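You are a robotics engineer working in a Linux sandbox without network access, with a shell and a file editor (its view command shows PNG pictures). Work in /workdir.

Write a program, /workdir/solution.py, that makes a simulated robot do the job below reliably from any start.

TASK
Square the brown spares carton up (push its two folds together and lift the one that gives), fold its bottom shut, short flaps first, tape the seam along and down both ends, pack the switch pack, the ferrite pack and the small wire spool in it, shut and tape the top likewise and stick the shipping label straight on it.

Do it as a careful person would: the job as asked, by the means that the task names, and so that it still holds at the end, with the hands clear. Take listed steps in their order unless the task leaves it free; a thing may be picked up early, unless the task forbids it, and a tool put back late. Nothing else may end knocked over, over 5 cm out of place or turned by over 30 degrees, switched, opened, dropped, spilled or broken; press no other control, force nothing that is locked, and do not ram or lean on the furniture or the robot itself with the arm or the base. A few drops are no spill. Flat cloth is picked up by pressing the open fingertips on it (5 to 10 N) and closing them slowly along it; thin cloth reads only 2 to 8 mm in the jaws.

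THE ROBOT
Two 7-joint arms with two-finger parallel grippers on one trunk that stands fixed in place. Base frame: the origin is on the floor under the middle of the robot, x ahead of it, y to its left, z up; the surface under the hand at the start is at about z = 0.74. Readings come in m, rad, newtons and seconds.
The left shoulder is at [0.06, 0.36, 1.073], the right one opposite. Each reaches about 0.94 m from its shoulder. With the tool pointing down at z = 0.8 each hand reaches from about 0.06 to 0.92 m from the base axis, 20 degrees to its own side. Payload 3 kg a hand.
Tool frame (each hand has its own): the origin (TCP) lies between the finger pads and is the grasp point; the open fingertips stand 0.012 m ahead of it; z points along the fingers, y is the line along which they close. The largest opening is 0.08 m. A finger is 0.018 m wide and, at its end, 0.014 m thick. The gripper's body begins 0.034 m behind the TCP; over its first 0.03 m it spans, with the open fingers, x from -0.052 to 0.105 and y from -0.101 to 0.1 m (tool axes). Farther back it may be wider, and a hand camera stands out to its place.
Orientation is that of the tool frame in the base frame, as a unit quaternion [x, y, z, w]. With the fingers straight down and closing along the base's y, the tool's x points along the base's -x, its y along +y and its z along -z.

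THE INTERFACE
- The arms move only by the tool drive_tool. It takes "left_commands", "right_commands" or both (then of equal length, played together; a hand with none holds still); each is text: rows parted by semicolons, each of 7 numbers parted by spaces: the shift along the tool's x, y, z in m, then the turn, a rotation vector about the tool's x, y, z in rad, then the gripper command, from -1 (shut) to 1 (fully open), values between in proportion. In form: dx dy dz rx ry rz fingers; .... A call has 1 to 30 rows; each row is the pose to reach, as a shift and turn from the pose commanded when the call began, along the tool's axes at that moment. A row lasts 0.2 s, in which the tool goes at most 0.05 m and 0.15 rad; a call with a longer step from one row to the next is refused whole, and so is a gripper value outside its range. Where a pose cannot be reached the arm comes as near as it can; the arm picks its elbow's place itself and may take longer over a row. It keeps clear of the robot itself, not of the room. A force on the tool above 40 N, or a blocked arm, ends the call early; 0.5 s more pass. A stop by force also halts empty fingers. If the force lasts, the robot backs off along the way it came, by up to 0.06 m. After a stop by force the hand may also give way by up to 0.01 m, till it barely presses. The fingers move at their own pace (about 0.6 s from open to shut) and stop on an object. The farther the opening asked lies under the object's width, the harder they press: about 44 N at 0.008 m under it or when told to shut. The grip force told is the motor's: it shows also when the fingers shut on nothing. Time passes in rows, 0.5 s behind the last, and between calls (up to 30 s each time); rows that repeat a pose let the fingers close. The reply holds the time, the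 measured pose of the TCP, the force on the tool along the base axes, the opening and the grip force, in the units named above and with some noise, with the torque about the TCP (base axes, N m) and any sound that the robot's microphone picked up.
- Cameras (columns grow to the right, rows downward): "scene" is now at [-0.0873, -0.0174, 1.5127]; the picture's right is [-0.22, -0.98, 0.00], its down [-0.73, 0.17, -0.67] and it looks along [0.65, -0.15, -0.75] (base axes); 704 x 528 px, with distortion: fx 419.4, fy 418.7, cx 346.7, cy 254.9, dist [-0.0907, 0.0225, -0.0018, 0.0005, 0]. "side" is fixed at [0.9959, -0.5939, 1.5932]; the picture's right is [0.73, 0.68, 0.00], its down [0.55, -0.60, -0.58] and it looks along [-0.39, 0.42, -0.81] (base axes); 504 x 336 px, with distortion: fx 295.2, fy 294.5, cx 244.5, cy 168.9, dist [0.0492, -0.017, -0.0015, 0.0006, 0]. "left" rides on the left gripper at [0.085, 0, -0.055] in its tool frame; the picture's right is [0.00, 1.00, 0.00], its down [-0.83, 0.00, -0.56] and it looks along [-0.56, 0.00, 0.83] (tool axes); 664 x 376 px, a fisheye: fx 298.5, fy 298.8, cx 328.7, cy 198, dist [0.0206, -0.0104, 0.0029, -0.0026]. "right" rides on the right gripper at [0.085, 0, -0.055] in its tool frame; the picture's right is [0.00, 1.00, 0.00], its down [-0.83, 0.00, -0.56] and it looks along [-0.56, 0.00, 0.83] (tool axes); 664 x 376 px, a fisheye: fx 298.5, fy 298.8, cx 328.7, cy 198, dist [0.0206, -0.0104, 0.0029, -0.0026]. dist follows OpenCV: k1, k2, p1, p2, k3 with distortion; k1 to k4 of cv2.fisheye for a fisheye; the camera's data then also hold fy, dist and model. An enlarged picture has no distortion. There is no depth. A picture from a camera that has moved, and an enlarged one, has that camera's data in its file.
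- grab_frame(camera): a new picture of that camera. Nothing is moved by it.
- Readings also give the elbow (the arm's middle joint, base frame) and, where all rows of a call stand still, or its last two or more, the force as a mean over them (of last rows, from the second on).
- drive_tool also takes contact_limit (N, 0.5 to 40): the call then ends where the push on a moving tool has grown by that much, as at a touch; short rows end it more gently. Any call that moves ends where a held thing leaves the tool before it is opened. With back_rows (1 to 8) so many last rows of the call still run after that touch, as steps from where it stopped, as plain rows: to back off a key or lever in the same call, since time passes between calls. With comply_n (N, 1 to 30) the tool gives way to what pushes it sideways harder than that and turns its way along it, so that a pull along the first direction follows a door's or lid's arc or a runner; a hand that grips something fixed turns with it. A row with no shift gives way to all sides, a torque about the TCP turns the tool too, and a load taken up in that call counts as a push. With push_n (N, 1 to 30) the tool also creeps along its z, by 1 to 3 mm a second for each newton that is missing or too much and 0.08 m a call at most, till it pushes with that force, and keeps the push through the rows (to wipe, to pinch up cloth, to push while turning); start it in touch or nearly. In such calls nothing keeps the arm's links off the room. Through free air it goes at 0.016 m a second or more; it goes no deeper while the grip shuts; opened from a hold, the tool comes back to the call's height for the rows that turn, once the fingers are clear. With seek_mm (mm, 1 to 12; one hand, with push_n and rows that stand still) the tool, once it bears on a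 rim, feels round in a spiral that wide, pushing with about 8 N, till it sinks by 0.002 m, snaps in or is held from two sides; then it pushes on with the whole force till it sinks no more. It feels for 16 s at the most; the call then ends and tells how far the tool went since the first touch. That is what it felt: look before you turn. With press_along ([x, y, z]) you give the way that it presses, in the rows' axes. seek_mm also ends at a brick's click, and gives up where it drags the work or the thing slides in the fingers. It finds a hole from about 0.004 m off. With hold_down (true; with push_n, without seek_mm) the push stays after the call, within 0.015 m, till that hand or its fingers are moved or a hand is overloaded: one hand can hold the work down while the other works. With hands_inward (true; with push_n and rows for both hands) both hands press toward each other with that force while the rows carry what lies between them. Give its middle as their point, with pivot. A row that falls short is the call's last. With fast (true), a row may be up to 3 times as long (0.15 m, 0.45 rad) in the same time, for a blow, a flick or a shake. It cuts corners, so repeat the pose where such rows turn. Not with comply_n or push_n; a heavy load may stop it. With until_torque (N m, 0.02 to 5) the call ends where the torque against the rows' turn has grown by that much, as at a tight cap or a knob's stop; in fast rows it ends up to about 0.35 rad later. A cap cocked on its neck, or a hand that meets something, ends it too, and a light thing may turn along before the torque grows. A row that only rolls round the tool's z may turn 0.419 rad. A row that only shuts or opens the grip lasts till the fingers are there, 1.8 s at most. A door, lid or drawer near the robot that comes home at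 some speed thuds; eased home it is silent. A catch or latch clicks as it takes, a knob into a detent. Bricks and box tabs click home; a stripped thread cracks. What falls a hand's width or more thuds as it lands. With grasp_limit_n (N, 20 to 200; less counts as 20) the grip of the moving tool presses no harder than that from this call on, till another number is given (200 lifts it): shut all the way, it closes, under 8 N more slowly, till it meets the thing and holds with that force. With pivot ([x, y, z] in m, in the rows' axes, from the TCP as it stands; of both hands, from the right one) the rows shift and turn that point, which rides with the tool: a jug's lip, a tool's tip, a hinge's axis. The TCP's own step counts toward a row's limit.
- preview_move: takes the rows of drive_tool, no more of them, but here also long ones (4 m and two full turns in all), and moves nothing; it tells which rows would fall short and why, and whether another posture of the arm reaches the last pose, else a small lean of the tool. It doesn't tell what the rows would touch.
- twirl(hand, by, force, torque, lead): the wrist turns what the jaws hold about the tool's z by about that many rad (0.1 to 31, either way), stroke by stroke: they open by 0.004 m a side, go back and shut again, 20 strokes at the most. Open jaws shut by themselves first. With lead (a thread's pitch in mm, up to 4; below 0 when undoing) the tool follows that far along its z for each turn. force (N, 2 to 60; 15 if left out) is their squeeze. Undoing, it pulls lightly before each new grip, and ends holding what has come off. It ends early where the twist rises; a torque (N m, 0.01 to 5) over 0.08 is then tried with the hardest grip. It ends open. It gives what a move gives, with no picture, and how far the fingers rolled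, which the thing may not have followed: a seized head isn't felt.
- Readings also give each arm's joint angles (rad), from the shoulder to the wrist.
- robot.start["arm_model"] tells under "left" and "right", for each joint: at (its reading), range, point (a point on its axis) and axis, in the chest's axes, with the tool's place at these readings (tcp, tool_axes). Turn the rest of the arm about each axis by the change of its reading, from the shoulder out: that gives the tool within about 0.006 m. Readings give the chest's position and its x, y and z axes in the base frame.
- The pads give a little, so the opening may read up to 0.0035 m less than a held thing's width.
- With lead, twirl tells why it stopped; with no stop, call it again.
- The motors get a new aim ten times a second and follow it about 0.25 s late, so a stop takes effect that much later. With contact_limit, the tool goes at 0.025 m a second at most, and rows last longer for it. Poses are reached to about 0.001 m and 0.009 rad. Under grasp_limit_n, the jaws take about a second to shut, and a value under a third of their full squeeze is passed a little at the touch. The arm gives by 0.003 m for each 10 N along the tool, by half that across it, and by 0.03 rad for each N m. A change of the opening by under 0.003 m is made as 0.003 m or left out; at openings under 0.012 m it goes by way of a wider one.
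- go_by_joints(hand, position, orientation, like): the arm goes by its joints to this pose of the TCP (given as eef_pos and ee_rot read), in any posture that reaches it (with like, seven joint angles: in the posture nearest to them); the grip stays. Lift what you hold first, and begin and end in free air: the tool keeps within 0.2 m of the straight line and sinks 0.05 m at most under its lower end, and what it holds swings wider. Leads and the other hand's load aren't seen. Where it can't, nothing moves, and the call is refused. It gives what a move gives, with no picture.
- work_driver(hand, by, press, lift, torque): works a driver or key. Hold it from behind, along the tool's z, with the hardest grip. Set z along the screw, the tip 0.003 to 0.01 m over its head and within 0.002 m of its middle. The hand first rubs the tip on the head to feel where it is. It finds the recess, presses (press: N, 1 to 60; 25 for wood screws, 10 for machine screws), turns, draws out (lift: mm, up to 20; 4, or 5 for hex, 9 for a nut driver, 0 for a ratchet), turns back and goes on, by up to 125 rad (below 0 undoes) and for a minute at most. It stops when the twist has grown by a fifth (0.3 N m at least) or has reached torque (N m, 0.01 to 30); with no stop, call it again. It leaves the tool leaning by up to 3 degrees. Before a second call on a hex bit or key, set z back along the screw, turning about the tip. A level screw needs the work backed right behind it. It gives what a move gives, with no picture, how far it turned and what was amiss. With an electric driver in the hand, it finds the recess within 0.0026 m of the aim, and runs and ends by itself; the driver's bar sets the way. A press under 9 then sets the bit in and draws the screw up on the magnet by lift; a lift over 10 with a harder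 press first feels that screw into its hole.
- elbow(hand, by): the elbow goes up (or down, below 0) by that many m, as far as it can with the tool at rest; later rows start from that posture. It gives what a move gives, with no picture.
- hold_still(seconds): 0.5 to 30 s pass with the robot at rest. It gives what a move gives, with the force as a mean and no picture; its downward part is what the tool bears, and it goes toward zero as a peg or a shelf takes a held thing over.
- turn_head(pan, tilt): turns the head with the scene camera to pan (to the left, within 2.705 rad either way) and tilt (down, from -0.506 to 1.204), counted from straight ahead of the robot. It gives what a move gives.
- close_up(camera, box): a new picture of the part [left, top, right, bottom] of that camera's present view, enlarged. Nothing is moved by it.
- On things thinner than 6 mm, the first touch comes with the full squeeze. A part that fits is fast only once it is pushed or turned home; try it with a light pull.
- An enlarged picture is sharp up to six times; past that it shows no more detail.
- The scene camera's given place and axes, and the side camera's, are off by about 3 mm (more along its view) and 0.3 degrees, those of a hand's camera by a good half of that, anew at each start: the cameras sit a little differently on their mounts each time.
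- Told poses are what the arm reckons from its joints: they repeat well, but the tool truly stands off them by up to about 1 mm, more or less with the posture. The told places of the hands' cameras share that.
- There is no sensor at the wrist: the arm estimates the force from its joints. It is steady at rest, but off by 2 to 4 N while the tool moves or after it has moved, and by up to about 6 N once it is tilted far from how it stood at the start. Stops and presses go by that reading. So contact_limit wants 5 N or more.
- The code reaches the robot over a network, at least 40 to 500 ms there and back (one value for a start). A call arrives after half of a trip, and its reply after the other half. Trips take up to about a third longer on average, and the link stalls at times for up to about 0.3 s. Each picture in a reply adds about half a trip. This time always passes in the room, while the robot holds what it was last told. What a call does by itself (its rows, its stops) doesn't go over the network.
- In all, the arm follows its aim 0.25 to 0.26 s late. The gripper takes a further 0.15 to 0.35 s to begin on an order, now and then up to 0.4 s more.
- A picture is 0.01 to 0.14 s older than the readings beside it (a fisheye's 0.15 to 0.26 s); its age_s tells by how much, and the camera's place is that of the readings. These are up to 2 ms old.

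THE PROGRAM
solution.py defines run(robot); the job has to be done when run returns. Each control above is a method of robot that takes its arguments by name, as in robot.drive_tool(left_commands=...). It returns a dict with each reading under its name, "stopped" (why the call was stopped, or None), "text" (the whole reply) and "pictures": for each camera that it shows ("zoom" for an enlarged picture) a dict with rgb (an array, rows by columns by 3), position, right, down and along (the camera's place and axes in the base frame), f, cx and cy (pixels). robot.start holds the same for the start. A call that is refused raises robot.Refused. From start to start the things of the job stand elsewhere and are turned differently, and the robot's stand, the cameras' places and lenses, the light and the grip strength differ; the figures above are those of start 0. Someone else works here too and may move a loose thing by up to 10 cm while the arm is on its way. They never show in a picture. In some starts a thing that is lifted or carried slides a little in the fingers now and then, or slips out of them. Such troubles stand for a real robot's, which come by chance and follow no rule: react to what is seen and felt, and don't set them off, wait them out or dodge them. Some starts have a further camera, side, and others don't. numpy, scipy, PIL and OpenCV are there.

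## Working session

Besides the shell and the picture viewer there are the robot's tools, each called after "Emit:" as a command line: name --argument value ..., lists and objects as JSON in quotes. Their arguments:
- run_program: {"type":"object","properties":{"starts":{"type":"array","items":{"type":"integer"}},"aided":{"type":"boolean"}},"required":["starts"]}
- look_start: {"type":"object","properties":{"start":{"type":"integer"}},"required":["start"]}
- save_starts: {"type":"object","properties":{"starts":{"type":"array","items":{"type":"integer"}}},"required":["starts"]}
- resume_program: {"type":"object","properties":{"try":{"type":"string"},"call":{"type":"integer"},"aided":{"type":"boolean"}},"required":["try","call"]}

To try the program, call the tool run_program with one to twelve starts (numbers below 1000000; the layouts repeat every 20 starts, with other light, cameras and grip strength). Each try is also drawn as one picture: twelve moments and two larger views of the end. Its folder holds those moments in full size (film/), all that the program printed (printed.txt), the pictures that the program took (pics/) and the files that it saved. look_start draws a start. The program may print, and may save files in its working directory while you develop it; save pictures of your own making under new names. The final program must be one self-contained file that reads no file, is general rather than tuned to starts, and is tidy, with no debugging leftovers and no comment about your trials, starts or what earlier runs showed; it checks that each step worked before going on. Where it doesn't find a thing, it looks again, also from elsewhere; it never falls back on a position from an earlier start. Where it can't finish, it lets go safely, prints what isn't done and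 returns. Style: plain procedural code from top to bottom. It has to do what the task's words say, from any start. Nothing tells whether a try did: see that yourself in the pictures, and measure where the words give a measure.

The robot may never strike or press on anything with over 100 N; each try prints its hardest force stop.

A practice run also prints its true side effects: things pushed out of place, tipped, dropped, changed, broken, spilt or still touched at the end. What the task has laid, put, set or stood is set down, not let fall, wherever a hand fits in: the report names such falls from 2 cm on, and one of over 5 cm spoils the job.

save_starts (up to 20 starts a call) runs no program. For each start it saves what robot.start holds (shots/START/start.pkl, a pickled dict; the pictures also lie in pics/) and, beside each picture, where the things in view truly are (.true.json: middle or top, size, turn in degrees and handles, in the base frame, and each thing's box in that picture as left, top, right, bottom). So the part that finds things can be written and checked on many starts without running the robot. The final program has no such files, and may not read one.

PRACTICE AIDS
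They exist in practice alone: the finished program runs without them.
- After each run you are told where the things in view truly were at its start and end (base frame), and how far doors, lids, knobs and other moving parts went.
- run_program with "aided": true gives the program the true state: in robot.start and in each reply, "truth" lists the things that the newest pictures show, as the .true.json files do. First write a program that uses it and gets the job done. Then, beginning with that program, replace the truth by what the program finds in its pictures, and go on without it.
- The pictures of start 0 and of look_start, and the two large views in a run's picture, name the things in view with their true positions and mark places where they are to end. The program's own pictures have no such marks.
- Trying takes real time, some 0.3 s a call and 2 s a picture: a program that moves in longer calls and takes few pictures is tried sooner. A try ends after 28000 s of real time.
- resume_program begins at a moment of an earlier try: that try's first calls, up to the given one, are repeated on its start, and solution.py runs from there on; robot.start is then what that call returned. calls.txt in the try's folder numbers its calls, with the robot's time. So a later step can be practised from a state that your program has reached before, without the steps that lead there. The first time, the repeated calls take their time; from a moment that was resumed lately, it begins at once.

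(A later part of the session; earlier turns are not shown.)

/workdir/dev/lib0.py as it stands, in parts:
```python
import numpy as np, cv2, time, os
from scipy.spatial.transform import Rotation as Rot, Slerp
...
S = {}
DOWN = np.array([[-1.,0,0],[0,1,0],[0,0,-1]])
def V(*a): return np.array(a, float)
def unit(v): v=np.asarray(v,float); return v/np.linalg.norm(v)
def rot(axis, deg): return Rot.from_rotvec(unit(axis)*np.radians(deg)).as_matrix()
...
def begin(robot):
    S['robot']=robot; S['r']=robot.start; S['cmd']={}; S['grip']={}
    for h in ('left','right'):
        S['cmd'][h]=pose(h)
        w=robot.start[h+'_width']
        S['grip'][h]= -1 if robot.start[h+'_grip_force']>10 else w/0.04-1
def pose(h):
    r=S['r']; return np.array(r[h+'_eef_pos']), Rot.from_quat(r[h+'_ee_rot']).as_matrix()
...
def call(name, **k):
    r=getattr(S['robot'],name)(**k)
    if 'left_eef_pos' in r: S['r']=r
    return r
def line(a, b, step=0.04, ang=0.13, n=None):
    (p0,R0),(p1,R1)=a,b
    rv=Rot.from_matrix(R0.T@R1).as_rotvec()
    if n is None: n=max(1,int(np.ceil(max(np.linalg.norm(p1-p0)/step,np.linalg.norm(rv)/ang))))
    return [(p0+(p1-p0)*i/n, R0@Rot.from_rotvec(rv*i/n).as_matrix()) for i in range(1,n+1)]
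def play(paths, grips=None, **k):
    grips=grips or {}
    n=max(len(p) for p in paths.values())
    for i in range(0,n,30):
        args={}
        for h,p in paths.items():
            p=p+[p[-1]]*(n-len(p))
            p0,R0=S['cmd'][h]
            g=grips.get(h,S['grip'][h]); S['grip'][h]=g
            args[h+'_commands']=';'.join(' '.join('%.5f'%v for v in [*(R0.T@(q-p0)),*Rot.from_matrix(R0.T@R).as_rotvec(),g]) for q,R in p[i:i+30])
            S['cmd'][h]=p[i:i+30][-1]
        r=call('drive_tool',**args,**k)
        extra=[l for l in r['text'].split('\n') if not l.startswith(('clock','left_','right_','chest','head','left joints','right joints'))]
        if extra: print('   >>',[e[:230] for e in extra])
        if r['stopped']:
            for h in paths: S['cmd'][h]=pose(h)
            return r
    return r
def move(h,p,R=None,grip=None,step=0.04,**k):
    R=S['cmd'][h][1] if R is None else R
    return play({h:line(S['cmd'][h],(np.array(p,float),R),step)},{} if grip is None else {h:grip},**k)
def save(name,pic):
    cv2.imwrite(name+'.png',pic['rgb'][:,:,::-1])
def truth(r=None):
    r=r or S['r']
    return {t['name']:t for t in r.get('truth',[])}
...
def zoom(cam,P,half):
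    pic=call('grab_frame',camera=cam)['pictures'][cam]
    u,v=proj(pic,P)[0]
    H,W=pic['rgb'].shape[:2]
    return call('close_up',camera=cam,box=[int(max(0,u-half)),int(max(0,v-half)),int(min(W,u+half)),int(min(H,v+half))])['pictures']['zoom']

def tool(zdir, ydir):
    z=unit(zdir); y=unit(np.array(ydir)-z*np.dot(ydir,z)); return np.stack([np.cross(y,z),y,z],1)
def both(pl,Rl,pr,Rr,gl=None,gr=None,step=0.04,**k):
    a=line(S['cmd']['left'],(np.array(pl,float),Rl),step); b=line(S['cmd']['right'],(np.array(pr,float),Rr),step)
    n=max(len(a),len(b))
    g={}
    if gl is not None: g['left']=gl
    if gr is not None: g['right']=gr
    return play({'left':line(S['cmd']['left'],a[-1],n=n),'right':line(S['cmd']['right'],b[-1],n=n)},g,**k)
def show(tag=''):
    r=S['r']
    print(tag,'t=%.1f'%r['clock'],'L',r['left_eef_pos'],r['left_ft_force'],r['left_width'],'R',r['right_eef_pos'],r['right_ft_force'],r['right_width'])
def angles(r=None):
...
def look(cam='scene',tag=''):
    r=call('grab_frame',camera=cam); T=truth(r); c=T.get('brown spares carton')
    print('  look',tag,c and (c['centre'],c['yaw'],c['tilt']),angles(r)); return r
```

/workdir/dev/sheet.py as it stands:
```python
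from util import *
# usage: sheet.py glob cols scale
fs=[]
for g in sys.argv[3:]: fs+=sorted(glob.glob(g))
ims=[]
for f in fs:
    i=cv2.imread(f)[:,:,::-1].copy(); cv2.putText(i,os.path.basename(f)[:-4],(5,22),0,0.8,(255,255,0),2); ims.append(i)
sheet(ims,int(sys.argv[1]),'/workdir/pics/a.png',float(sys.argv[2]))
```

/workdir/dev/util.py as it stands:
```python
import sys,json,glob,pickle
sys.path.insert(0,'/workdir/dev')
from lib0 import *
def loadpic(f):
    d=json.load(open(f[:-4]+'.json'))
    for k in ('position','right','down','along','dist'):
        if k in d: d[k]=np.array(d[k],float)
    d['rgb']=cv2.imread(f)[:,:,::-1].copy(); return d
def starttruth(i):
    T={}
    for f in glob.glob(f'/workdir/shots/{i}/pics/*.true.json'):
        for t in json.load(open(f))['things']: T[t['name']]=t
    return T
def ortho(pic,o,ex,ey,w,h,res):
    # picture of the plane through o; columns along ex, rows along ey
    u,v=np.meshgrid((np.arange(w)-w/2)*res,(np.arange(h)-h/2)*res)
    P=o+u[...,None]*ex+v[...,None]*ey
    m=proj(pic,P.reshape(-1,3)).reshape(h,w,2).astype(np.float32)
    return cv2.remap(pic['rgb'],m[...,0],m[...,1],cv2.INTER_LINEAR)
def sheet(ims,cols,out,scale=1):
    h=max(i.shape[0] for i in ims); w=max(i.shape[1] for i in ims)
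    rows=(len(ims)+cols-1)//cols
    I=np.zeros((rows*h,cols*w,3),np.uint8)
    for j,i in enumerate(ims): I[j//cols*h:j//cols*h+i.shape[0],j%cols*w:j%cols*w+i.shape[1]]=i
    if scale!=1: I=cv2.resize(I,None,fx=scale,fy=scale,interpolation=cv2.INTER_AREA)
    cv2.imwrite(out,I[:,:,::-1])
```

View /workdir/pics/a.png

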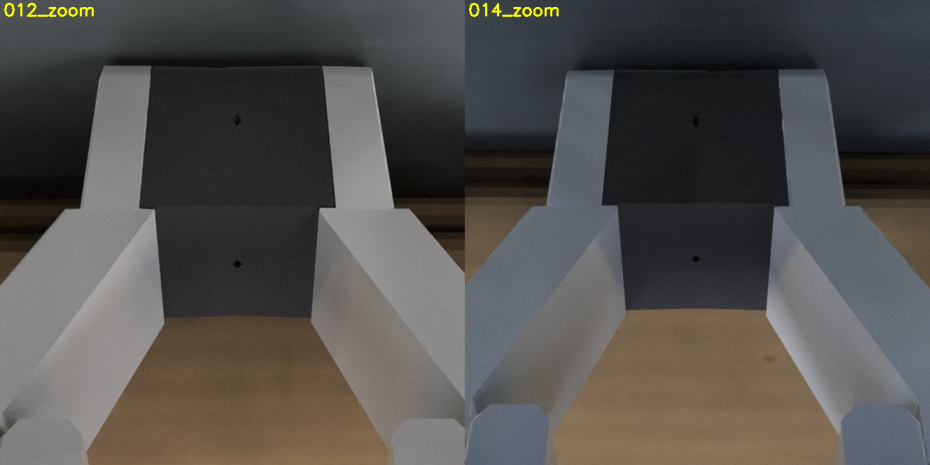

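```bash
cd /workdir; python3 - <<'EOF'
s=open('/workdir/dev/lib0.py').read()
s=s.replace("import numpy as np, cv2, time, os","import numpy as np, cv2, time, os, pickle")
s=s.replace("""def pose(h):""","""    S['n']=0
    if RESUME:
        st=pickle.load(open('/workdir/runs/%s/states.pkl'%RESUME[0],'rb'))
        S['log']={k:v for k,v in st.items() if k<=RESUME[1]}
        S['cmd'],S['grip'],g=pickle.loads(st[RESUME[1]]); G.update(g); S['n']=RESUME[1]
G={}; RESUME=None
def keep():
    S.setdefault('log',{})[S['n']]=pickle.dumps((S['cmd'],S['grip'],G))
    pickle.dump(S['log'],open('states.pkl','wb'))
def pose(h):""")
s=s.replace("""    r=getattr(S['robot'],name)(**k)
    if 'left_eef_pos' in r: S['r']=r
""","""    r=getattr(S['robot'],name)(**k)
    if 'left_eef_pos' in r: S['r']=r
    S['n']+=1; keep()
""")
s=s.replace("""            for h in paths: S['cmd'][h]=pose(h)
""","""            for h in paths:
                p=[start[h]]+paths[h][i:i+30]; q=pose(h)[0]; best=None
                for a,b in zip(p,p[1:]):
                    for c in line(a,b,n=40):
                        e=np.linalg.norm(c[0]-q)+0.05*Rot.from_matrix(c[1].T@pose(h)[1]).magnitude()
                        if best is None or e<best[0]: best=(e,c)
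                S['cmd'][h]=best[1] if best and best[0]<0.004 else pose(h)
            keep()
""")
s=s.replace("        args={}\n","        args={}; start=dict(S['cmd'])\n")
s=s.replace("print(tag,'t=%.1f'%r['clock']","print('#%d'%S['n'],tag,'t=%.1f'%r['clock']")
s=s.replace("[e[:230] for e in extra]","[e[:50] if 'as much as was asked' in e else e[:260] for e in extra]")
s=s.replace("print('  look',tag","print('  look#%d'%S['n'],tag")
open('/workdir/dev/lib0.py','w').write(s)
EOF
cat > mk.sh <<'EOF'
#!/bin/bash
# mk.sh exp.py [try call]
cd /workdir; cat dev/lib0.py dev/$1 > solution.py
if [ -n "$2" ]; then echo "RESUME=('$2',$3)" >> solution.py; fi
python3 -c "import ast;ast.parse(open('solution.py').read())"
EOF
cat > last.sh <<'EOF'
#!/bin/bash
ls -d /workdir/runs/* | tail -1
EOF
chmod +x mk.sh last.sh
cat > dev/e2.py <<'EOF'
def run(robot):
    t0=time.time()
    begin(robot)
    T=truth(robot.start); c=T['brown spares carton']
    yaw=c['yaw']+90; B=rot(Z,yaw); o=V(*c['centre'][:2],0.74)
    G.update(B=B,o=o)
    W=lambda *p:o+B@V(*p)
    RL=B@tool([0,0,-1],[1,0,0]); RR=B@tool([0,0,-1],[-1,0,0])
    both(W(0,0.128,0.12),RL,W(0,-0.28,0.12),RR,-1,-1)
    zl=zr=0.0128
    both(W(0,0.128,zl),RL,W(0,-0.28,zr),RR); show()
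    both(W(0,0.113,zl),RL,W(0,-0.259,zr),RR,step=0.003); show(); look()
    L=0.15
    arc=lambda th: W(0,-0.259+L*(1-np.cos(np.radians(th))),zr+L*np.sin(np.radians(th)))
    for ths in [range(1,9),range(9,17),range(17,31)]:
        play({'right':[(arc(t),RR) for t in ths]}); show(ths); look()
    # relax
    move('left',W(0,0.119,zl)); show(); look()
    RL2=B@tool([0,-0.7,-0.7],[1,0,0])
    play({'right':[(arc(t),RR) for t in range(32,41,2)]}); show(); look()
    call('hold_still',seconds=1); show()
    move('right',arc(40)+B@V(0,-0.003,0)); show(); look()
    move('right',arc(40)+B@V(0,-0.04,0)); show(); look()
    call('hold_still',seconds=5); show(); look()
    print(time.time()-t0)
EOF
./mk.sh e2.py
```

```text
(no output)
```

Emit:
run_program --starts '[11]' --aided true

```text
start 11: the program ran to its end; ended at 36 s after 21 calls; force stops 1, the hardest at 40 N; side effects: none; picture: runs/007_start11/film.png
truly, at the start (base frame, m): brown spares carton middle [0.528, -0.166, 0.742], turned -94.0 degrees; switch pack middle [0.397, 0.037, 0.757], turned 50.0 degrees; brown spares carton inside top [0.489, -0.164, 0.818], turned -94.0 degrees; ferrite pack middle [0.52, 0.053, 0.756], turned 156.0 degrees; small wire spool middle [0.491, 0.179, 0.756], turned 55.0 degrees; shipping label middle [0.639, 0.168, 0.815], turned -82.0 degrees; label feeder middle [0.671, 0.173, 0.777], turned -82.0 degrees; brown spares carton back bottom flap middle [0.434, -0.31, 0.751], turned to 0.0 degrees (shut 90.0, open 0.0); brown spares carton front bottom flap middle [0.445, -0.16, 0.742], turned to 0.0 degrees (shut 90.0, open 0.0); brown spares carton left bottom flap middle [0.451, -0.126, 0.748], turned to 0.0 degrees (shut 90.0,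 open 0.0); brown spares carton back wall middle [0.517, -0.316, 0.751], turned to 178.0 degrees (shut 90.0, open 0.0); brown spares carton left wall middle [0.531, -0.131, 0.748], turned to 2.0 degrees (shut 90.0, open 0.0); brown spares carton right bottom flap middle [0.435, -0.345, 0.744], turned to -0.0 degrees (shut 90.0, open 0.0); brown spares carton right wall middle [0.515, -0.351, 0.744], turned to 2.0 degrees (shut 90.0, open 0.0); brown spares carton back top flap middle [0.601, -0.322, 0.751], turned to 0.0 degrees (shut 90.0, open 0.0); brown spares carton left top flap middle [0.611, -0.137, 0.748], turned to 0.0 degrees (shut 90.0, open 0.0)
truly, at the end (base frame, m): brown spares carton middle [0.528, -0.166, 0.742], turned -94.0 degrees; switch pack middle [0.397, 0.037, 0.757], turned 50.0 degrees; brown spares carton inside top [0.488, -0.163, 0.818], turned -94.0 degrees; ferrite pack middle [0.52, 0.053, 0.756], turned 156.0 degrees; small wire spool middle [0.491, 0.179, 0.756], turned 55.0 degrees; shipping label middle [0.639, 0.168, 0.815], turned -82.0 degrees; brown spares carton left wall middle [0.53, -0.13, 0.76], turned to 10.7 degrees (shut 90.0, open 0.0); brown spares carton left top flap middle [0.61, -0.135, 0.76], turned to -0.0 degrees (shut 90.0, open 0.0); brown spares carton left bottom flap middle [0.45, -0.124, 0.76], turned to -0.0 degrees (shut 90.0, open 0.0); brown spares carton right wall middle [0.515, -0.35, 0.756], turned to 10.7 degrees (shut 90.0, open 0.0); brown spares carton back wall middle [0.517, -0.313, 0.773], turned to 169.3 degrees (shut 90.0, open 0.0); brown spares carton front top flap middle [0.611, -0.172, 0.742], turned to 0.0 degrees (shut 90.0, open 0.0); brown spares carton right top flap middle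 [0.595, -0.355, 0.756], turned to -0.0 degrees (shut 90.0, open 0.0); brown spares carton right bottom flap middle [0.435, -0.344, 0.756], turned to -0.0 degrees (shut 90.0, open 0.0); brown spares carton front bottom flap middle [0.444, -0.16, 0.742], turned to 0.0 degrees (shut 90.0, open 0.0); brown spares carton back top flap middle [0.601, -0.319, 0.773], turned to -0.0 degrees (shut 90.0, open 0.0)
truly, parts that move: brown spares carton back bottom flap turns from 90 (shut) to 0 (open) degrees: 0 at the start, 0 to 0 on the way, -0 at the end; brown spares carton front bottom flap turns from 90 (shut) to 0 (open) degrees: 0 at the start, 0 to 0 on the way, 0 at the end; brown spares carton left bottom flap turns from 90 (shut) to 0 (open) degrees: 0 at the start, 0 to 0 on the way, -0 at the end; brown spares carton back wall turns from 90 (shut) to 0 (open) degrees: 178 at the start, 139.3 to 178 on the way, 169.3 at the end; brown spares carton left wall turns from 90 (shut) to 0 (open) degrees: 2 at the start, 2 to 40.7 on the way, 10.7 at the end; brown spares carton right bottom flap turns from 90 (shut) to 0 (open) degrees: -0 at the start, -0 to -0 on the way, -0 at the end; brown spares carton right wall turns from 90 (shut) to 0 (open) degrees: 2 at the start, 2 to 40.7 on the way, 10.7 at the end; brown spares carton back top flap turns from 90 (shut) to 0 (open) degrees: 0 at the start, 0 to 0 on the way, -0 at the end
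.4453, 0.7529] [0.6, 0.8, -0.2] 0.0
   >> ['stops so far: 1, the hardest at 40 N']
#3  t=7.8 L [0.5375, -0.0452, 0.7521] [1.6, 16.7, 3.8] 0.0 R [0.5088, -0.4311, 0.7534] [0.6, -17.2, -1.4] 0.0
  look#4  ([0.529, -0.163, 0.742], -94.0, 0) bb=0 bt=0 bw=178 fb=0 lb=0 lt=0 lw=2 rb=-0 rt=-0 rw=2
   >> ['stops so far: 1, the hardest at 40 N']
#5 range(1, 9) t=11.0 L [0.5376, -0.0446, 0.752] [1.6, 18.0, 4.0] 0.0 R [0.5088, -0.4299, 0.7744] [-0.8, -19.8, -1.7] 0.0
  look#6  ([0.529, -0.163, 0.746], -94.0, 2) bb=0 bw=177 fb=0 ft=0 lb=0 lt=0 lw=3 rb=-0 rt=-0 rw=3
   >> ['stops so far: 1, the hardest at 40 N']
#7 range(9, 17) t=14.2 L [0.5377, -0.0443, 0.752] [1.9, 18.4, 3.7] 0.0 R [0.5098, -0.4252, 0.7958] [-1.1, -19.5, 2.0] 0.0
  look#8  ([0.529, -0.163, 0.742], -94.0, 0) bb=-0 bw=164 fb=0 ft=0 lb=-0 lt=-0 lw=16 rb=-0 rt=-0 rw=16
   >> ['stops so far: 1, the hardest at 40 N']
#9 range(17, 31) t=18.7 L [0.5375, -0.0442, 0.752] [1.7, 18.6, 3.6] 0.0 R [0.5116, -0.4106, 0.8313] [-0.7, -18.7, 6.3] 0.0
  look#10  ([0.529, -0.163, 0.742], -94.0, 0) bb=-0 bt=-0 bw=150 ft=0 lb=-0 lt=-0 lw=30 rb=-0 rt=-0 rw=30
   >> ['stops so far: 1, the hardest at 40 N']
#11  t=20.4 L [0.5375, -0.0421, 0.7521] [2.1, 10.4, 2.7] 0.0 R [0.5118, -0.4091, 0.8305] [0.0, -15.7, 5.5] 0.0
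  look#12  ([0.529, -0.161, 0.742], -94.0, 0) bb=-0 bt=-0 bw=150 ft=0 lb=-0 lt=-0 lw=30 rb=-0 rt=-0 rw=30
   >> ['stops so far: 1, the hardest at 40 N']
#13  t=23.0 L [0.5376, -0.0416, 0.7521] [2.2, 10.8, 3.1] 0.0 R [0.513, -0.3931, 0.8529] [0.0, -12.3, 5.4] 0.0
  look#14  ([0.529, -0.161, 0.742], -94.0, 0) bb=-0 bt=-0 bw=139 ft=0 lb=-0 lt=-0 lw=41 rb=-0 rt=-0 rw=41
#15  t=25.6 L [0.5376, -0.0416, 0.7521] [2.1, 10.9, 3.2] 0.0 R [0.5131, -0.3931, 0.853] [0.2, -12.3, 5.6] 0.0
   >> ['stops so far: 1, the hardest at 40 N']
#16  t=26.7 L [0.5376, -0.0418, 0.7521] [1.9, 10.7, 3.5] 0.0 R [0.5129, -0.3942, 0.8521] [1.2, -7.3, 2.2] 0.0
  look#17  ([0.529, -0.161, 0.742], -94.0, 0) bb=-0 bt=-0 bw=140 ft=0 lb=-0 lt=-0 lw=40 rb=-0 rt=-0 rw=40
   >> ['stops so far: 1, the hardest at 40 N']
#18  t=28.5 L [0.5363, -0.0465, 0.7524] [0.7, 1.4, 0.7] 0.0 R [0.5098, -0.4294, 0.8496] [0.2, 0.5, 0.5] 0.0
  look#19  ([0.528, -0.166, 0.742], -94.0, 0) bt=-0 bw=169 fb=0 ft=0 lb=-0 lt=-0 lw=11 rb=-0 rt=-0 rw=11
#20  t=35.0 L [0.5363, -0.0464, 0.7523] [0.3, 1.1, 1.3] 0.0 R [0.5096, -0.4295, 0.8496] [0.6, 1.1, 0.2] 0.0
  look#21  ([0.528, -0.166, 0.742], -94.0, 0) bt=-0 bw=169 fb=0 ft=0 lb=-0 lt=-0 lw=11 rb=-0 rt=-0 rw=11
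50.56367588043213
```

```bash
cd /workdir; head -5 $(./last.sh)/printed.txt | cut -c1-400; sed -i "s/'head','left joints'/'head','stops so far','left joints'/" dev/lib0.py
```

```text
   >> ['stops so far: 1, the hardest at 40 N', 'stopped in row 3 (left hand): the force on the tool passed its limit at 40 N (the readings are from after the stop); the commanded pose is now the measured one']
#2  t=5.2 L [0.5366, -0.0375, 0.7522] [1.6, -0.9, 0.4] 0.0059 R [0.5079, -0.4453, 0.7529] [0.6, 0.8, -0.2] 0.0
   >> ['stops so far: 1, the hardest at 40 N']
#3  t=7.8 L [0.5375, -0.0452, 0.7521] [1.6, 16.7, 3.8] 0.0 R [0.5088, -0.4311, 0.7534] [0.6, -17.2, -1.4] 0.0
  look#4  ([0.529, -0.163, 0.742], -94.0, 0) bb=0 bt=0 bw=178 fb=0 lb=0 lt=0 lw=2 rb=-0 rt=-0 rw=2
```

```bash
cd /workdir/dev; cat > kin.py <<'EOF'
from util import *
AM=pickle.load(open('/workdir/shots/0/start.pkl','rb'))['arm_model']
def fk(h,q):
    m=AM[h]; R=np.eye(3); t=V(0,0,1.073); pts=[]; ax=[]
    for p,a,q0,qi in zip(m['point'],m['axis'],m['at'],q):
        p=np.array(p); a=unit(a); pts.append(R@p+t); ax.append(R@a)
        Ri=cv2.Rodrigues(a*(qi-q0))[0]
        t=t+R@(p-Ri@p); R=R@Ri
    return R@np.array(m['tcp'])+t, R@np.array(m['tool_axes']).T, np.array(pts), np.array(ax)
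def ik(h,p,R,q,iters=80,null=0.05):
    rg=np.array(AM[h]['range']); q=np.array(q,float); mid=rg.mean(1); half=(rg[:,1]-rg[:,0])/2
    for i in range(iters):
        P,Q,pts,ax=fk(h,q)
        e=np.r_[p-P,0.3*cv2.Rodrigues(R@Q.T)[0].ravel()]
        J=np.r_[np.cross(ax,P-pts).T,0.3*ax.T]
        Ji=J.T@np.linalg.inv(J@J.T+1e-4*np.eye(6))
        u=(q-mid)/half
        dq=Ji@e+(np.eye(7)-Ji@J)@(-null*4*u**5 if i<iters-8 else 0*u)
        dq*=min(1,0.25/max(1e-9,abs(dq).max()))
        q=np.clip(q+dq,rg[:,0],rg[:,1])
    return q,np.linalg.norm(e),np.minimum(q-rg[:,0],rg[:,1]-q)
EOF
python3 - <<'EOF'
from kin import *
print(fk('right',[-0.209, -0.328, -0.236, 2.47, -0.086, 0.993, -0.387])[:2])
print(ik('right',V(0.7419,-0.642,0.9688),np.array([[-0.5586,0,-0.8295],[0,1,0],[0.8295,0,-0.5586]]),AM['right']['at']))
print(ik('right',V(0.6632,-0.6417,1.0043),np.array([[-0.8153,0,-0.5791],[0,1,0],[0.5791,0,-0.8153]]),AM['right']['at']))
B=rot(Z,10); c=V(0.62,-0.642,0)
ims=[]
for f,z in [('008',0.793),('015',0.793),('023',0.793),('008',0.745),('015',0.745),('023',0.745)]:
    pic=loadpic(f'/workdir/runs/003_start0/pics/{f}_zoom.png')
    im=ortho(pic,c+V(0,0,z),B@X,-B@Y,850,400,0.0004)
    for k in range(-16,17,2):
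        x=int(425+k*25); cv2.line(im,(x,0),(x,400),(0,255,0) if k%10==0 else (90,160,90),1); cv2.putText(im,str(k),(x+2,12),0,0.4,(255,255,0),1)
    for k in range(-6,7,2):
        y=int(200-k*25); cv2.line(im,(0,y),(850,y),(0,255,0) if k==0 else (90,160,90),1); cv2.putText(im,str(k),(2,y-2),0,0.4,(255,255,0),1)
    ims.append(im)
sheet([ims[i] for i in (0,3,1,4,2,5)],2,'/workdir/pics/a.png')
EOF
```

```text
(array([ 0.4496, -0.55  ,  1.05  ]), array([[-1.    , -0.0011,  0.0012],
       [-0.0011,  1.    ,  0.0032],
       [-0.0012,  0.0032, -1.    ]]))
(array([-0.1794,  1.2629, -0.4237,  0.4317, -0.0023,  2.2965, -0.5574]), np.float64(0.12041768891724373), array([2.6829, 0.465 , 2.4386, 0.327 , 2.86  , 0.8276, 2.6344]))
(array([-0.2956,  1.0251, -0.1701,  0.631 , -0.1099,  2.059 , -0.4505]), np.float64(3.2715670464104295e-10), array([2.5668, 0.7028, 2.6922, 0.5263, 2.7524, 1.0651, 2.5274]))
```

View /workdir/pics/a.png

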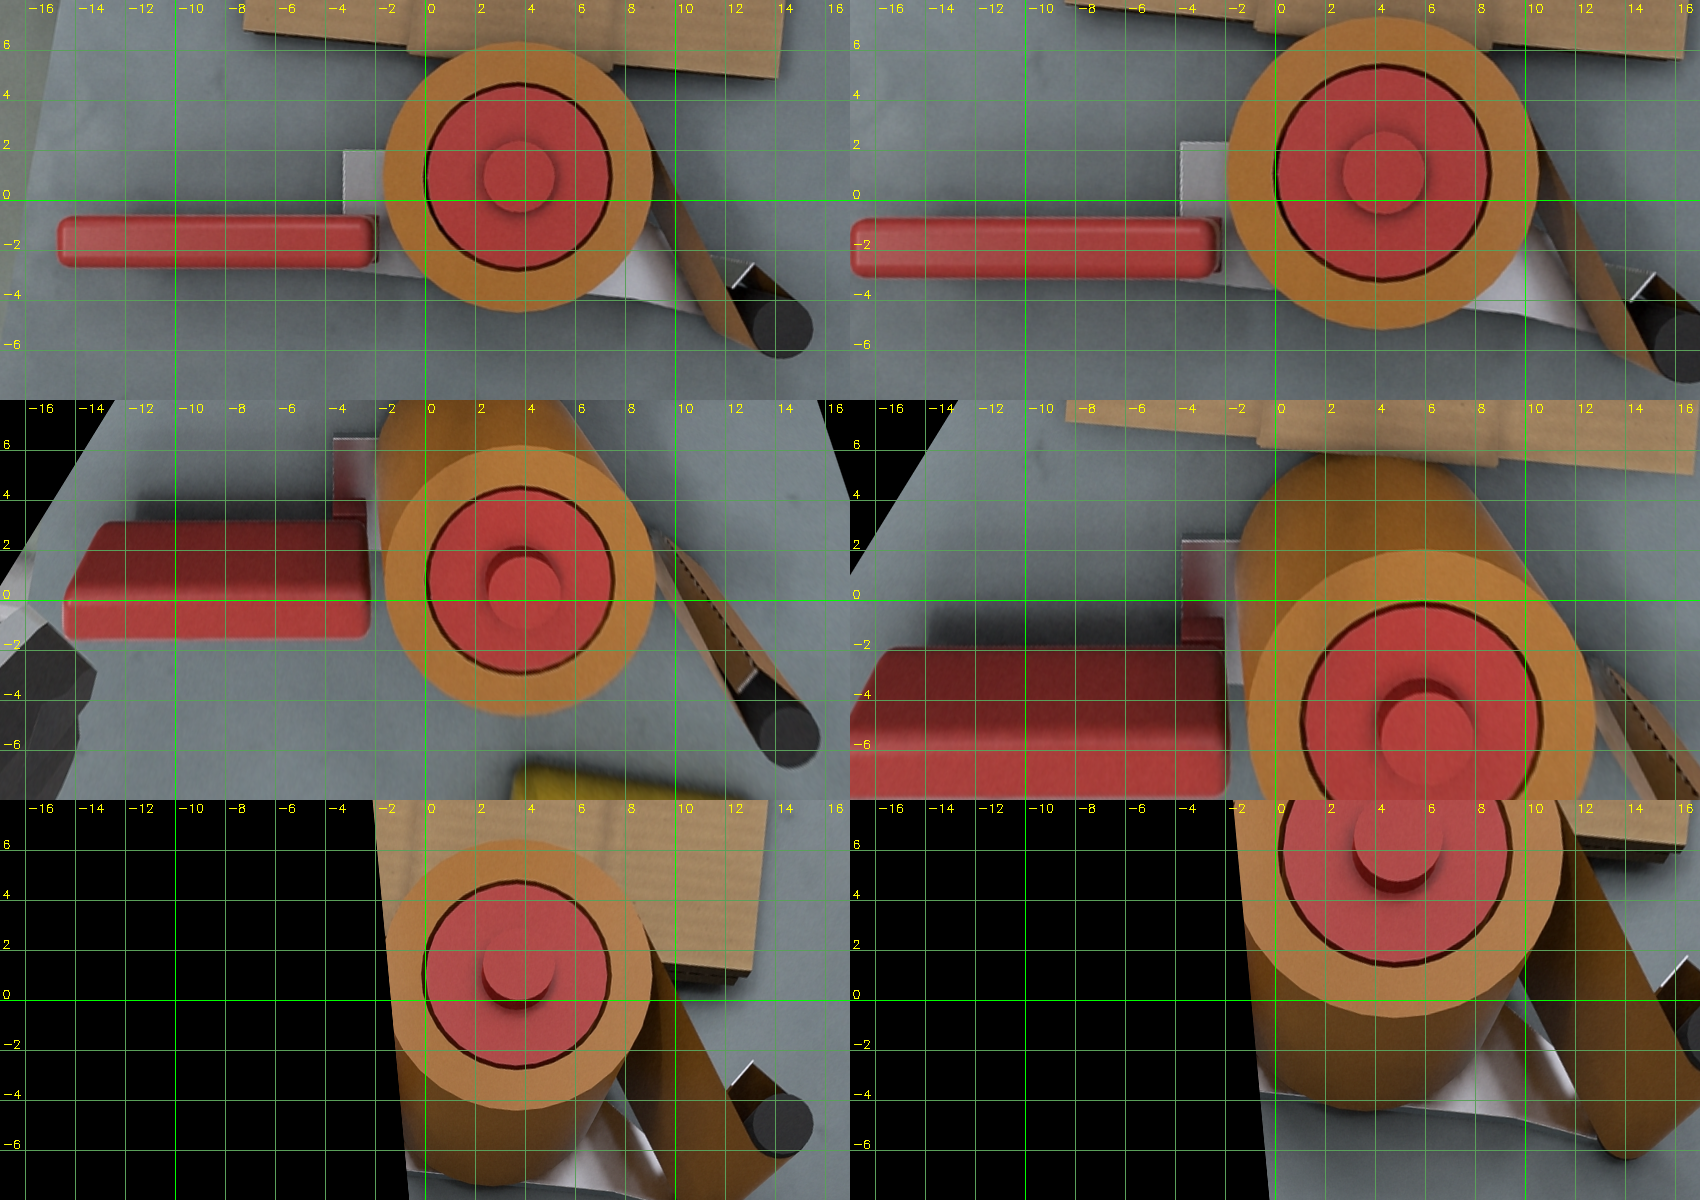

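```bash
cd /workdir/dev
cat > study1.py <<'EOF'
from kin import *
def gunR(t,beta):
    b=np.radians(beta); xg=-(np.cos(b)*Z+np.sin(b)*t); yg=-(np.cos(b)*t-np.sin(b)*Z)
    return np.stack([xg,yg,np.cross(xg,yg)],1)
def toolpose(P,t,beta,psi,flip):
    Rg=gunR(t,beta); p=P+Rg@V(-0.1825,0.034,0)
    s=np.radians(psi); R=Rg@tool(V(np.sin(s),0,-np.cos(s)),V(0,-1 if flip else 1,0))
    return p,R
rng=np.random.default_rng(0)
for psi in (0,25):
 for flip in (0,1):
  for al in (0,30,60,90):
    out=[]
    for cx,cy in [(0.42,-0.08),(0.45,-0.25),(0.62,-0.08),(0.62,-0.25),(0.58,-0.36)]:
        t=rot(Z,al)@Y; best=None
        for k in range(7):
            q=np.array(AM['right']['at'])+(rng.normal(size=7)*V(0.5,0.4,0.5,0.3,1.5,0.5,1.5) if k else 0)
            worst=9; ok=True; qs=[]
            for s,z,b in [(-0.122,0.79,-25),(-0.122,0.92,-25),(0,0.92,20),(0.122,0.92,50),(0.122,0.79,55),(0.13,0.79,-10)]:
                p,R=toolpose(V(cx,cy,z)+t*s,t,b,psi,flip)
                q,e,m=ik('right',p,R,q,iters=35); qs.append(q)
                worst=min(worst,m.min() if e<2e-3 else -1)
                if worst<0: break
            if best is None or worst>best[0]: best=(worst,qs[len(qs)//2])
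        out.append('%5.2f'%best[0])
    print(psi,flip,al,out,best[1].round(1),flush=True)
EOF
time python3 study1.py
```

```text
0 0 0 ['-1.00', '-1.00', '-1.00', '-1.00', '-1.00'] [-0.   0.2 -0.6  2.7 -2.9  1.4  0.7]
0 0 30 ['-1.00', '-1.00', '-1.00', '-1.00', '-1.00'] [-0.4 -0.3  0.2  2.7  2.3  1.   0.2]
0 0 60 ['-1.00', '-1.00', ' 0.05', ' 0.07', '-1.00'] [-0.6 -0.1  0.2  2.5  1.7  1.5  0.4]
0 0 90 ['-1.00', '-1.00', ' 0.22', ' 0.25', ' 0.34'] [-0.7 -0.2 -0.   2.7  1.   2.  -0.4]
0 1 0 ['-1.00', '-1.00', '-1.00', '-1.00', '-1.00'] [ 1.2 -1.7 -2.   2.5 -0.5 -0.6 -1. ]
0 1 30 ['-1.00', '-1.00', '-1.00', '-1.00', '-1.00'] [-0.2 -0.3  0.1  2.7  2.3  1.  -2.9]
0 1 60 ['-1.00', '-1.00', '-1.00', '-1.00', '-1.00'] [-0.5 -0.1  0.2  2.5  1.7  1.5 -2.8]
0 1 90 ['-1.00', '-1.00', ' 0.12', ' 0.15', ' 0.20'] [-2.5  1.1  1.7  2.8  0.4  1.3 -2.8]
25 0 0 ['-1.00', ' 0.15', '-1.00', '-1.00', ' 0.03'] [-1.3 -1.   1.9  2.   2.3 -0.4  1.3]
25 0 30 [' 0.13', ' 0.05', '-1.00', ' 0.01', '-1.00'] [-0.1 -0.4  0.2  2.6  2.2  0.4  0.5]
25 0 60 [' 0.08', '-1.00', '-1.00', '-1.00', '-1.00'] [-0.  -0.3 -0.2  2.5  1.5  0.9  0.6]
25 0 90 ['-1.00', '-1.00', '-1.00', '-1.00', '-1.00'] [-0.4  1.4  0.5  0.5  0.6  1.8  1.7]
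25 1 0 ['-1.00', ' 0.05', ' 0.03', '-1.00', ' 0.09'] [-1.3 -1.   1.9  2.1  2.1 -0.4 -1.8]
25 1 30 ['-1.00', ' 0.02', '-1.00', '-1.00', '-1.00'] [-0.3 -0.4  0.3  2.6  2.2  0.4 -2.6]
25 1 60 [' 0.01', '-1.00', '-1.00', '-1.00', '-1.00'] [-0.4 -0.3  0.1  2.5  1.5  1.  -2.5]
25 1 90 ['-1.00', '-1.00', '-1.00', '-1.00', '-1.00'] [-0.4  1.3  0.5  0.6  0.6  1.8 -1.5]
real	0m8.688s
user	0m8.755s
sys	0m0.060s
```

```bash
cd /workdir; python3 - <<'EOF'
s=open('/workdir/dev/lib0.py').read()
s+='''
def mix(a,b,s):
    return a[0]+(b[0]-a[0])*s, a[1]@Rot.from_rotvec(Rot.from_matrix(a[1].T@b[1]).as_rotvec()*s).as_matrix()
def rows_needed(a,b,step):
    return max(np.linalg.norm(b[0]-a[0])/step, Rot.from_matrix(a[1].T@b[1]).magnitude()/0.14*max(1,0.02/step)**0.5,1e-6)
def go(goals,grips=None,step=0.045,**k):
    # goals: hand -> pose or list of poses; eased in and out
    goals={h:[S['cmd'][h]]+[(np.array(p,float),S['cmd'][h][1] if R is None else R) for p,R in (g if isinstance(g,list) else [g])] for h,g in goals.items()}
    m=max(len(g) for g in goals.values())
    goals={h:g+[g[-1]]*(m-len(g)) for h,g in goals.items()}
    seg=np.array([max(rows_needed(g[i],g[i+1],step) for g in goals.values()) for i in range(m-1)])
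    cum=np.r_[0,np.cumsum(seg)]; tot=cum[-1]
    w=[0.5,0.5,0.2]; 
    while sum(w)<tot: w.insert(1,1.0)
    s=np.cumsum(w)/sum(w)*tot
    paths={}
    for h,g in goals.items():
        idx=np.clip(np.searchsorted(cum,s)-1,0,m-2)
        paths[h]=[mix(g[i],g[i+1],(x-cum[i])/seg[i]) for i,x in zip(idx,s)]
    return play(paths,grips,**k)
def mv(h,p,R=None,grip=None,**k): return go({h:(p,R)},None if grip is None else {h:grip},**k)
def grip(h,g,**k): return play({h:[S['cmd'][h]]*2},{h:g},**k)
def gunR(t,beta):
    b=np.radians(beta); xg=-(np.cos(b)*Z+np.sin(b)*t); yg=-(np.cos(b)*t-np.sin(b)*Z)
    return np.stack([xg,yg,np.cross(xg,yg)],1)
def joints(h): print('   q',h,S['r'][h+'_joint angles'],'torque',S['r'][h+'_wrist_torque'],'gripF',S['r'][h+'_grip_force'])
def tr(name,cam='scene'):
    t=truth(call('grab_frame',camera=cam)).get(name); print('   ',t); return t
'''
open('/workdir/dev/lib0.py','w').write(s)
EOF
cat > dev/e3.py <<'EOF'
def run(robot):
    begin(robot)
    T=truth(robot.start); c=T['brown spares carton']
    B=rot(Z,c['yaw']+90); o=V(*c['centre'][:2],0.74); G.update(B=B,o=o)
    W=lambda *p:o+B@V(*p)
    mv('right',W(-0.05,-0.42,0.2),DOWN)
    g=tr('red tape gun','right'); Rg=rot(Z,g['yaw']); cg=V(*g['centre'])
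    Rt=tool(-Z,Y); pt=V(-0.042,-0.017,0)
    G.update(Rt=Rt,pt=pt,g=g)
    mv('right',cg+Rg@pt+0.08*Z,Rg@Rt,0.3)
    mv('right',cg+Rg@pt,step=0.02); show()
    call('hold_still',seconds=1); show(); joints('right')
    grip('right',-1); show(); joints('right')
    mv('right',cg+Rg@pt+0.05*Z,step=0.01); 
    call('hold_still',seconds=1); show(); joints('right')
    tr('red tape gun','right')
    mv('right',cg+Rg@pt+0.25*Z,step=0.03)
    tr('red tape gun','right')
    roller=V(0.1425,-0.051,-0.001)
    def gp(P,t,beta):
        R=gunR(t,beta); return P+R@(pt-roller),R@Rt
    t=-B@X
    P=W(0.08,-0.15,0.10)
    mv('right',*gp(P,t,20)); show(); joints('right')
    call('hold_still',seconds=1); show(); joints('right')
    tr('red tape gun','right')
    mv('left',W(0,0.08,0.08),B@tool([0,-0.6,-0.8],[1,0,0]),-1)
    mv('left',W(0,0.08,0.03),step=0.02); mv('left',W(0,0.08,0.0),contact_limit=12); show(); joints('left')
    zoom('left',P,90)
    zoom('scene',P,90)
EOF
./mk.sh e3.py
```

```text
(no output)
```

Emit:
run_program --starts '[11]' --aided true

```text
start 11: the program ran to its end; ended at 39 s after 21 calls; force stops 0; side effects: spares gun is still touched; order ferrite pack is still touched; picture: runs/008_start11/film.png
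truly, at the start (base frame, m): brown spares carton middle [0.528, -0.166, 0.742], turned -94.0 degrees; switch pack middle [0.397, 0.037, 0.757], turned 50.0 degrees; brown spares carton inside top [0.489, -0.164, 0.818], turned -94.0 degrees; ferrite pack middle [0.52, 0.053, 0.756], turned 156.0 degrees; small wire spool middle [0.491, 0.179, 0.756], turned 55.0 degrees; shipping label middle [0.639, 0.168, 0.815], turned -82.0 degrees; label feeder middle [0.671, 0.173, 0.777], turned -82.0 degrees; brown spares carton back bottom flap middle [0.434, -0.31, 0.751], turned to 0.0 degrees (shut 90.0, open 0.0); brown spares carton front bottom flap middle [0.445, -0.16, 0.742], turned to 0.0 degrees (shut 90.0, open 0.0); brown spares carton left bottom flap middle [0.451, -0.126, 0.748], turned to 0.0 degrees (shut 90.0, open 0.0); brown spares carton back wall middle [0.517, -0.316, 0.751], turned to 178.0 degrees (shut 90.0, open 0.0); brown spares carton left wall middle [0.531, -0.131, 0.748], turned to 2.0 degrees (shut 90.0, open 0.0); brown spares carton right bottom flap middle [0.435, -0.345, 0.744], turned to -0.0 degrees (shut 90.0, open 0.0); brown spares carton right wall middle [0.515, -0.351, 0.744], turned to 2.0 degrees (shut 90.0, open 0.0); brown spares carton back top flap middle [0.601, -0.322, 0.751], turned to 0.0 degrees (shut 90.0, open 0.0); brown spares carton left top flap middle [0.611, -0.137, 0.748], turned to 0.0 degrees (shut 90.0, open 0.0)
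truly, at the end (base frame, m): brown spares carton middle [0.528, -0.166, 0.742], turned -94.0 degrees; switch pack middle [0.397, 0.037, 0.757], turned 50.0 degrees; brown spares carton inside top [0.489, -0.164, 0.818], turned -94.0 degrees; ferrite pack middle [0.52, 0.055, 0.756], turned 157.0 degrees; small wire spool middle [0.491, 0.179, 0.756], turned 55.0 degrees; shipping label middle [0.639, 0.168, 0.815], turned -82.0 degrees; brown spares carton left wall middle [0.531, -0.131, 0.748], turned to 2.0 degrees (shut 90.0, open 0.0); red tape gun middle [0.597, -0.322, 0.991], turned -4.0 degrees; brown spares carton left top flap middle [0.611, -0.137, 0.748], turned to 0.0 degrees (shut 90.0, open 0.0); brown spares carton left bottom flap middle [0.451, -0.126, 0.748], turned to 0.0 degrees (shut 90.0, open 0.0); brown spares carton front top flap middle [0.612, -0.173, 0.742], turned to 0.0 degrees (shut 90.0, open 0.0); brown spares carton front bottom flap middle [0.445, -0.16, 0.742], turned to 0.0 degrees (shut 90.0, open 0.0); brown spares carton back wall middle [0.517, -0.316, 0.751], turned to 178.0 degrees (shut 90.0, open 0.0); brown spares carton back top flap middle [0.601, -0.322, 0.751], turned to 0.0 degrees (shut 90.0, open 0.0); brown spares carton back bottom flap middle [0.434, -0.31, 0.751], turned to 0.0 degrees (shut 90.0, open 0.0); brown spares carton right wall middle [0.515, -0.351, 0.744], turned to 2.0 degrees (shut 90.0, open 0.0)
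truly, parts that move: brown spares carton back bottom flap turns from 90 (shut) to 0 (open) degrees: 0 at the start, 0 to 0 on the way, 0 at the end; brown spares carton front bottom flap turns from 90 (shut) to 0 (open) degrees: 0 at the start, 0 to 0 on the way, 0 at the end; brown spares carton left bottom flap turns from 90 (shut) to 0 (open) degrees: 0 at the start, 0 to 0 on the way, 0 at the end; brown spares carton back wall turns from 90 (shut) to 0 (open) degrees: 178 at the start, 178 to 178 on the way, 178 at the end; brown spares carton left wall turns from 90 (shut) to 0 (open) degrees: 2 at the start, 2 to 2 on the way, 2 at the end; brown spares carton right bottom flap turns from 90 (shut) to 0 (open) degrees: -0 at the start, -0 to -0 on the way, -0 at the end; brown spares carton right wall turns from 90 (shut) to 0 (open) degrees: 2 at the start, 2 to 2 on the way, 2 at the end; brown spares carton back top flap turns from 90 (shut) to 0 (open) degrees: 0 at the start, 0 to 0 on the way, 0 at the end
    {'name': 'red tape gun', 'centre': [0.575, -0.608, 0.769], 'size': [0.307, 0.125, 0.058], 'yaw': -12.0, 'tilt': 0, 'foot_top_z': [0.74, 0.798], 'handles': [[0.48, -0.605, 0.769]]}
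#4  t=9.2 L [0.5781, 0.1977, 1.056] [1.3, 0.1, 0.3] 0.0799 R [0.5298, -0.6161, 0.7695] [-0.7, -1.6, -0.6] 0.0522
#5  t=11.2 L [0.5782, 0.1977, 1.056] [1.4, 0.1, 0.3] 0.0799 R [0.5298, -0.6161, 0.7695] [-0.8, -1.5, -0.7] 0.0522
   q right [-0.232, 0.546, -0.23, 2.231, 0.305, 0.394, -0.501] torque [-0.18, -0.13, 0.02] gripF 0.0
#6  t=13.2 L [0.5782, 0.1977, 1.056] [1.4, 0.1, 0.3] 0.0799 R [0.5298, -0.616, 0.7695] [-1.0, -0.8, -0.6] 0.0218
   q right [-0.234, 0.546, -0.229, 2.231, 0.305, 0.393, -0.503] torque [-0.17, -0.35, 0.13] gripF 26.9
#8  t=17.4 L [0.5783, 0.1976, 1.056] [1.4, 0.2, 0.4] 0.0799 R [0.5296, -0.6161, 0.8191] [1.7, -1.7, -3.0] 0.0218
   q right [-0.192, 0.422, -0.284, 2.265, 0.243, 0.483, -0.457] torque [0.17, 0.51, 0.07] gripF 27.3
    {'name': 'red tape gun', 'centre': [0.575, -0.608, 0.818], 'size': [0.307, 0.125, 0.058], 'yaw': -12.0, 'tilt': 0, 'foot_top_z': [0.789, 0.848], 'handles': [[0.48, -0.605, 0.818]]}
    {'name': 'red tape gun', 'centre': [0.575, -0.608, 1.019], 'size': [0.307, 0.125, 0.058], 'yaw': -12.0, 'tilt': 0, 'foot_top_z': [0.989, 1.048], 'handles': [[0.48, -0.605, 1.019]]}
#12  t=25.4 L [0.5783, 0.1978, 1.056] [1.1, 0.8, 0.1] 0.0799 R [0.566, -0.3204, 1.0252] [-1.3, 0.8, -1.2] 0.0218
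   q right [-0.178, 0.3, -0.188, 2.192, 1.37, 1.789, 0.271] torque [-0.48, 0.17, -0.17] gripF 27.0
#13  t=27.4 L [0.5783, 0.1977, 1.056] [1.1, 0.8, 0.0] 0.0799 R [0.5659, -0.3206, 1.0251] [-1.3, 0.8, -1.2] 0.0218
   q right [-0.178, 0.302, -0.188, 2.192, 1.37, 1.789, 0.271] torque [-0.49, 0.16, -0.18] gripF 27.1
    {'name': 'red tape gun', 'centre': [0.597, -0.322, 0.991], 'size': [0.307, 0.125, 0.058], 'yaw': -4.0, 'tilt': 90, 'foot_top_z': [0.826, 1.157], 'handles': [[0.549, -0.319, 1.073]]}
   >> ['stopped in row 2 (left hand): the force on the too']
#17  t=35.8 L [0.5361, -0.0891, 0.7801] [1.4, -1.4, 1.6] 0.0 R [0.5653, -0.3211, 1.0257] [-0.3, 1.4, -2.5] 0.0218
   q left [0.215, 0.805, 0.546, 1.967, 0.492, 0.173, -1.541] torque [0.13, -0.11, 0.01] gripF 20.7
```

```bash
cd /workdir; L=$(./last.sh); cat $L/printed.txt | cut -c1-250 | head -14; cd dev; python3 sheet.py 2 1 "$L/pics/*zoom.png" $(ls $L/pics/*right.png | tail -1) $(ls $L/pics/*scene.png | tail -1)
```

```text
    {'name': 'red tape gun', 'centre': [0.575, -0.608, 0.769], 'size': [0.307, 0.125, 0.058], 'yaw': -12.0, 'tilt': 0, 'foot_top_z': [0.74, 0.798], 'handles': [[0.48, -0.605, 0.769]]}
#4  t=9.2 L [0.5781, 0.1977, 1.056] [1.3, 0.1, 0.3] 0.0799 R [0.5298, -0.6161, 0.7695] [-0.7, -1.6, -0.6] 0.0522
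#5  t=11.2 L [0.5782, 0.1977, 1.056] [1.4, 0.1, 0.3] 0.0799 R [0.5298, -0.6161, 0.7695] [-0.8, -1.5, -0.7] 0.0522
   q right [-0.232, 0.546, -0.23, 2.231, 0.305, 0.394, -0.501] torque [-0.18, -0.13, 0.02] gripF 0.0
#6  t=13.2 L [0.5782, 0.1977, 1.056] [1.4, 0.1, 0.3] 0.0799 R [0.5298, -0.616, 0.7695] [-1.0, -0.8, -0.6] 0.0218
   q right [-0.234, 0.546, -0.229, 2.231, 0.305, 0.393, -0.503] torque [-0.17, -0.35, 0.13] gripF 26.9
#8  t=17.4 L [0.5783, 0.1976, 1.056] [1.4, 0.2, 0.4] 0.0799 R [0.5296, -0.6161, 0.8191] [1.7, -1.7, -3.0] 0.0218
   q right [-0.192, 0.422, -0.284, 2.265, 0.243, 0.483, -0.457] torque [0.17, 0.51, 0.07] gripF 27.3
    {'name': 'red tape gun', 'centre': [0.575, -0.608, 0.818], 'size': [0.307, 0.125, 0.058], 'yaw': -12.0, 'tilt': 0, 'foot_top_z': [0.789, 0.848], 'handles': [[0.48, -0.605, 0.818]]}
    {'name': 'red tape gun', 'centre': [0.575, -0.608, 1.019], 'size': [0.307, 0.125, 0.058], 'yaw': -12.0, 'tilt': 0, 'foot_top_z': [0.989, 1.048], 'handles': [[0.48, -0.605, 1.019]]}
#12  t=25.4 L [0.5783, 0.1978, 1.056] [1.1, 0.8, 0.1] 0.0799 R [0.566, -0.3204, 1.0252] [-1.3, 0.8, -1.2] 0.0218
   q right [-0.178, 0.3, -0.188, 2.192, 1.37, 1.789, 0.271] torque [-0.48, 0.17, -0.17] gripF 27.0
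#13  t=27.4 L [0.5783, 0.1977, 1.056] [1.1, 0.8, 0.0] 0.0799 R [0.5659, -0.3206, 1.0251] [-1.3, 0.8, -1.2] 0.0218
   q right [-0.178, 0.302, -0.188, 2.192, 1.37, 1.789, 0.271] torque [-0.49, 0.16, -0.18] gripF 27.1
```

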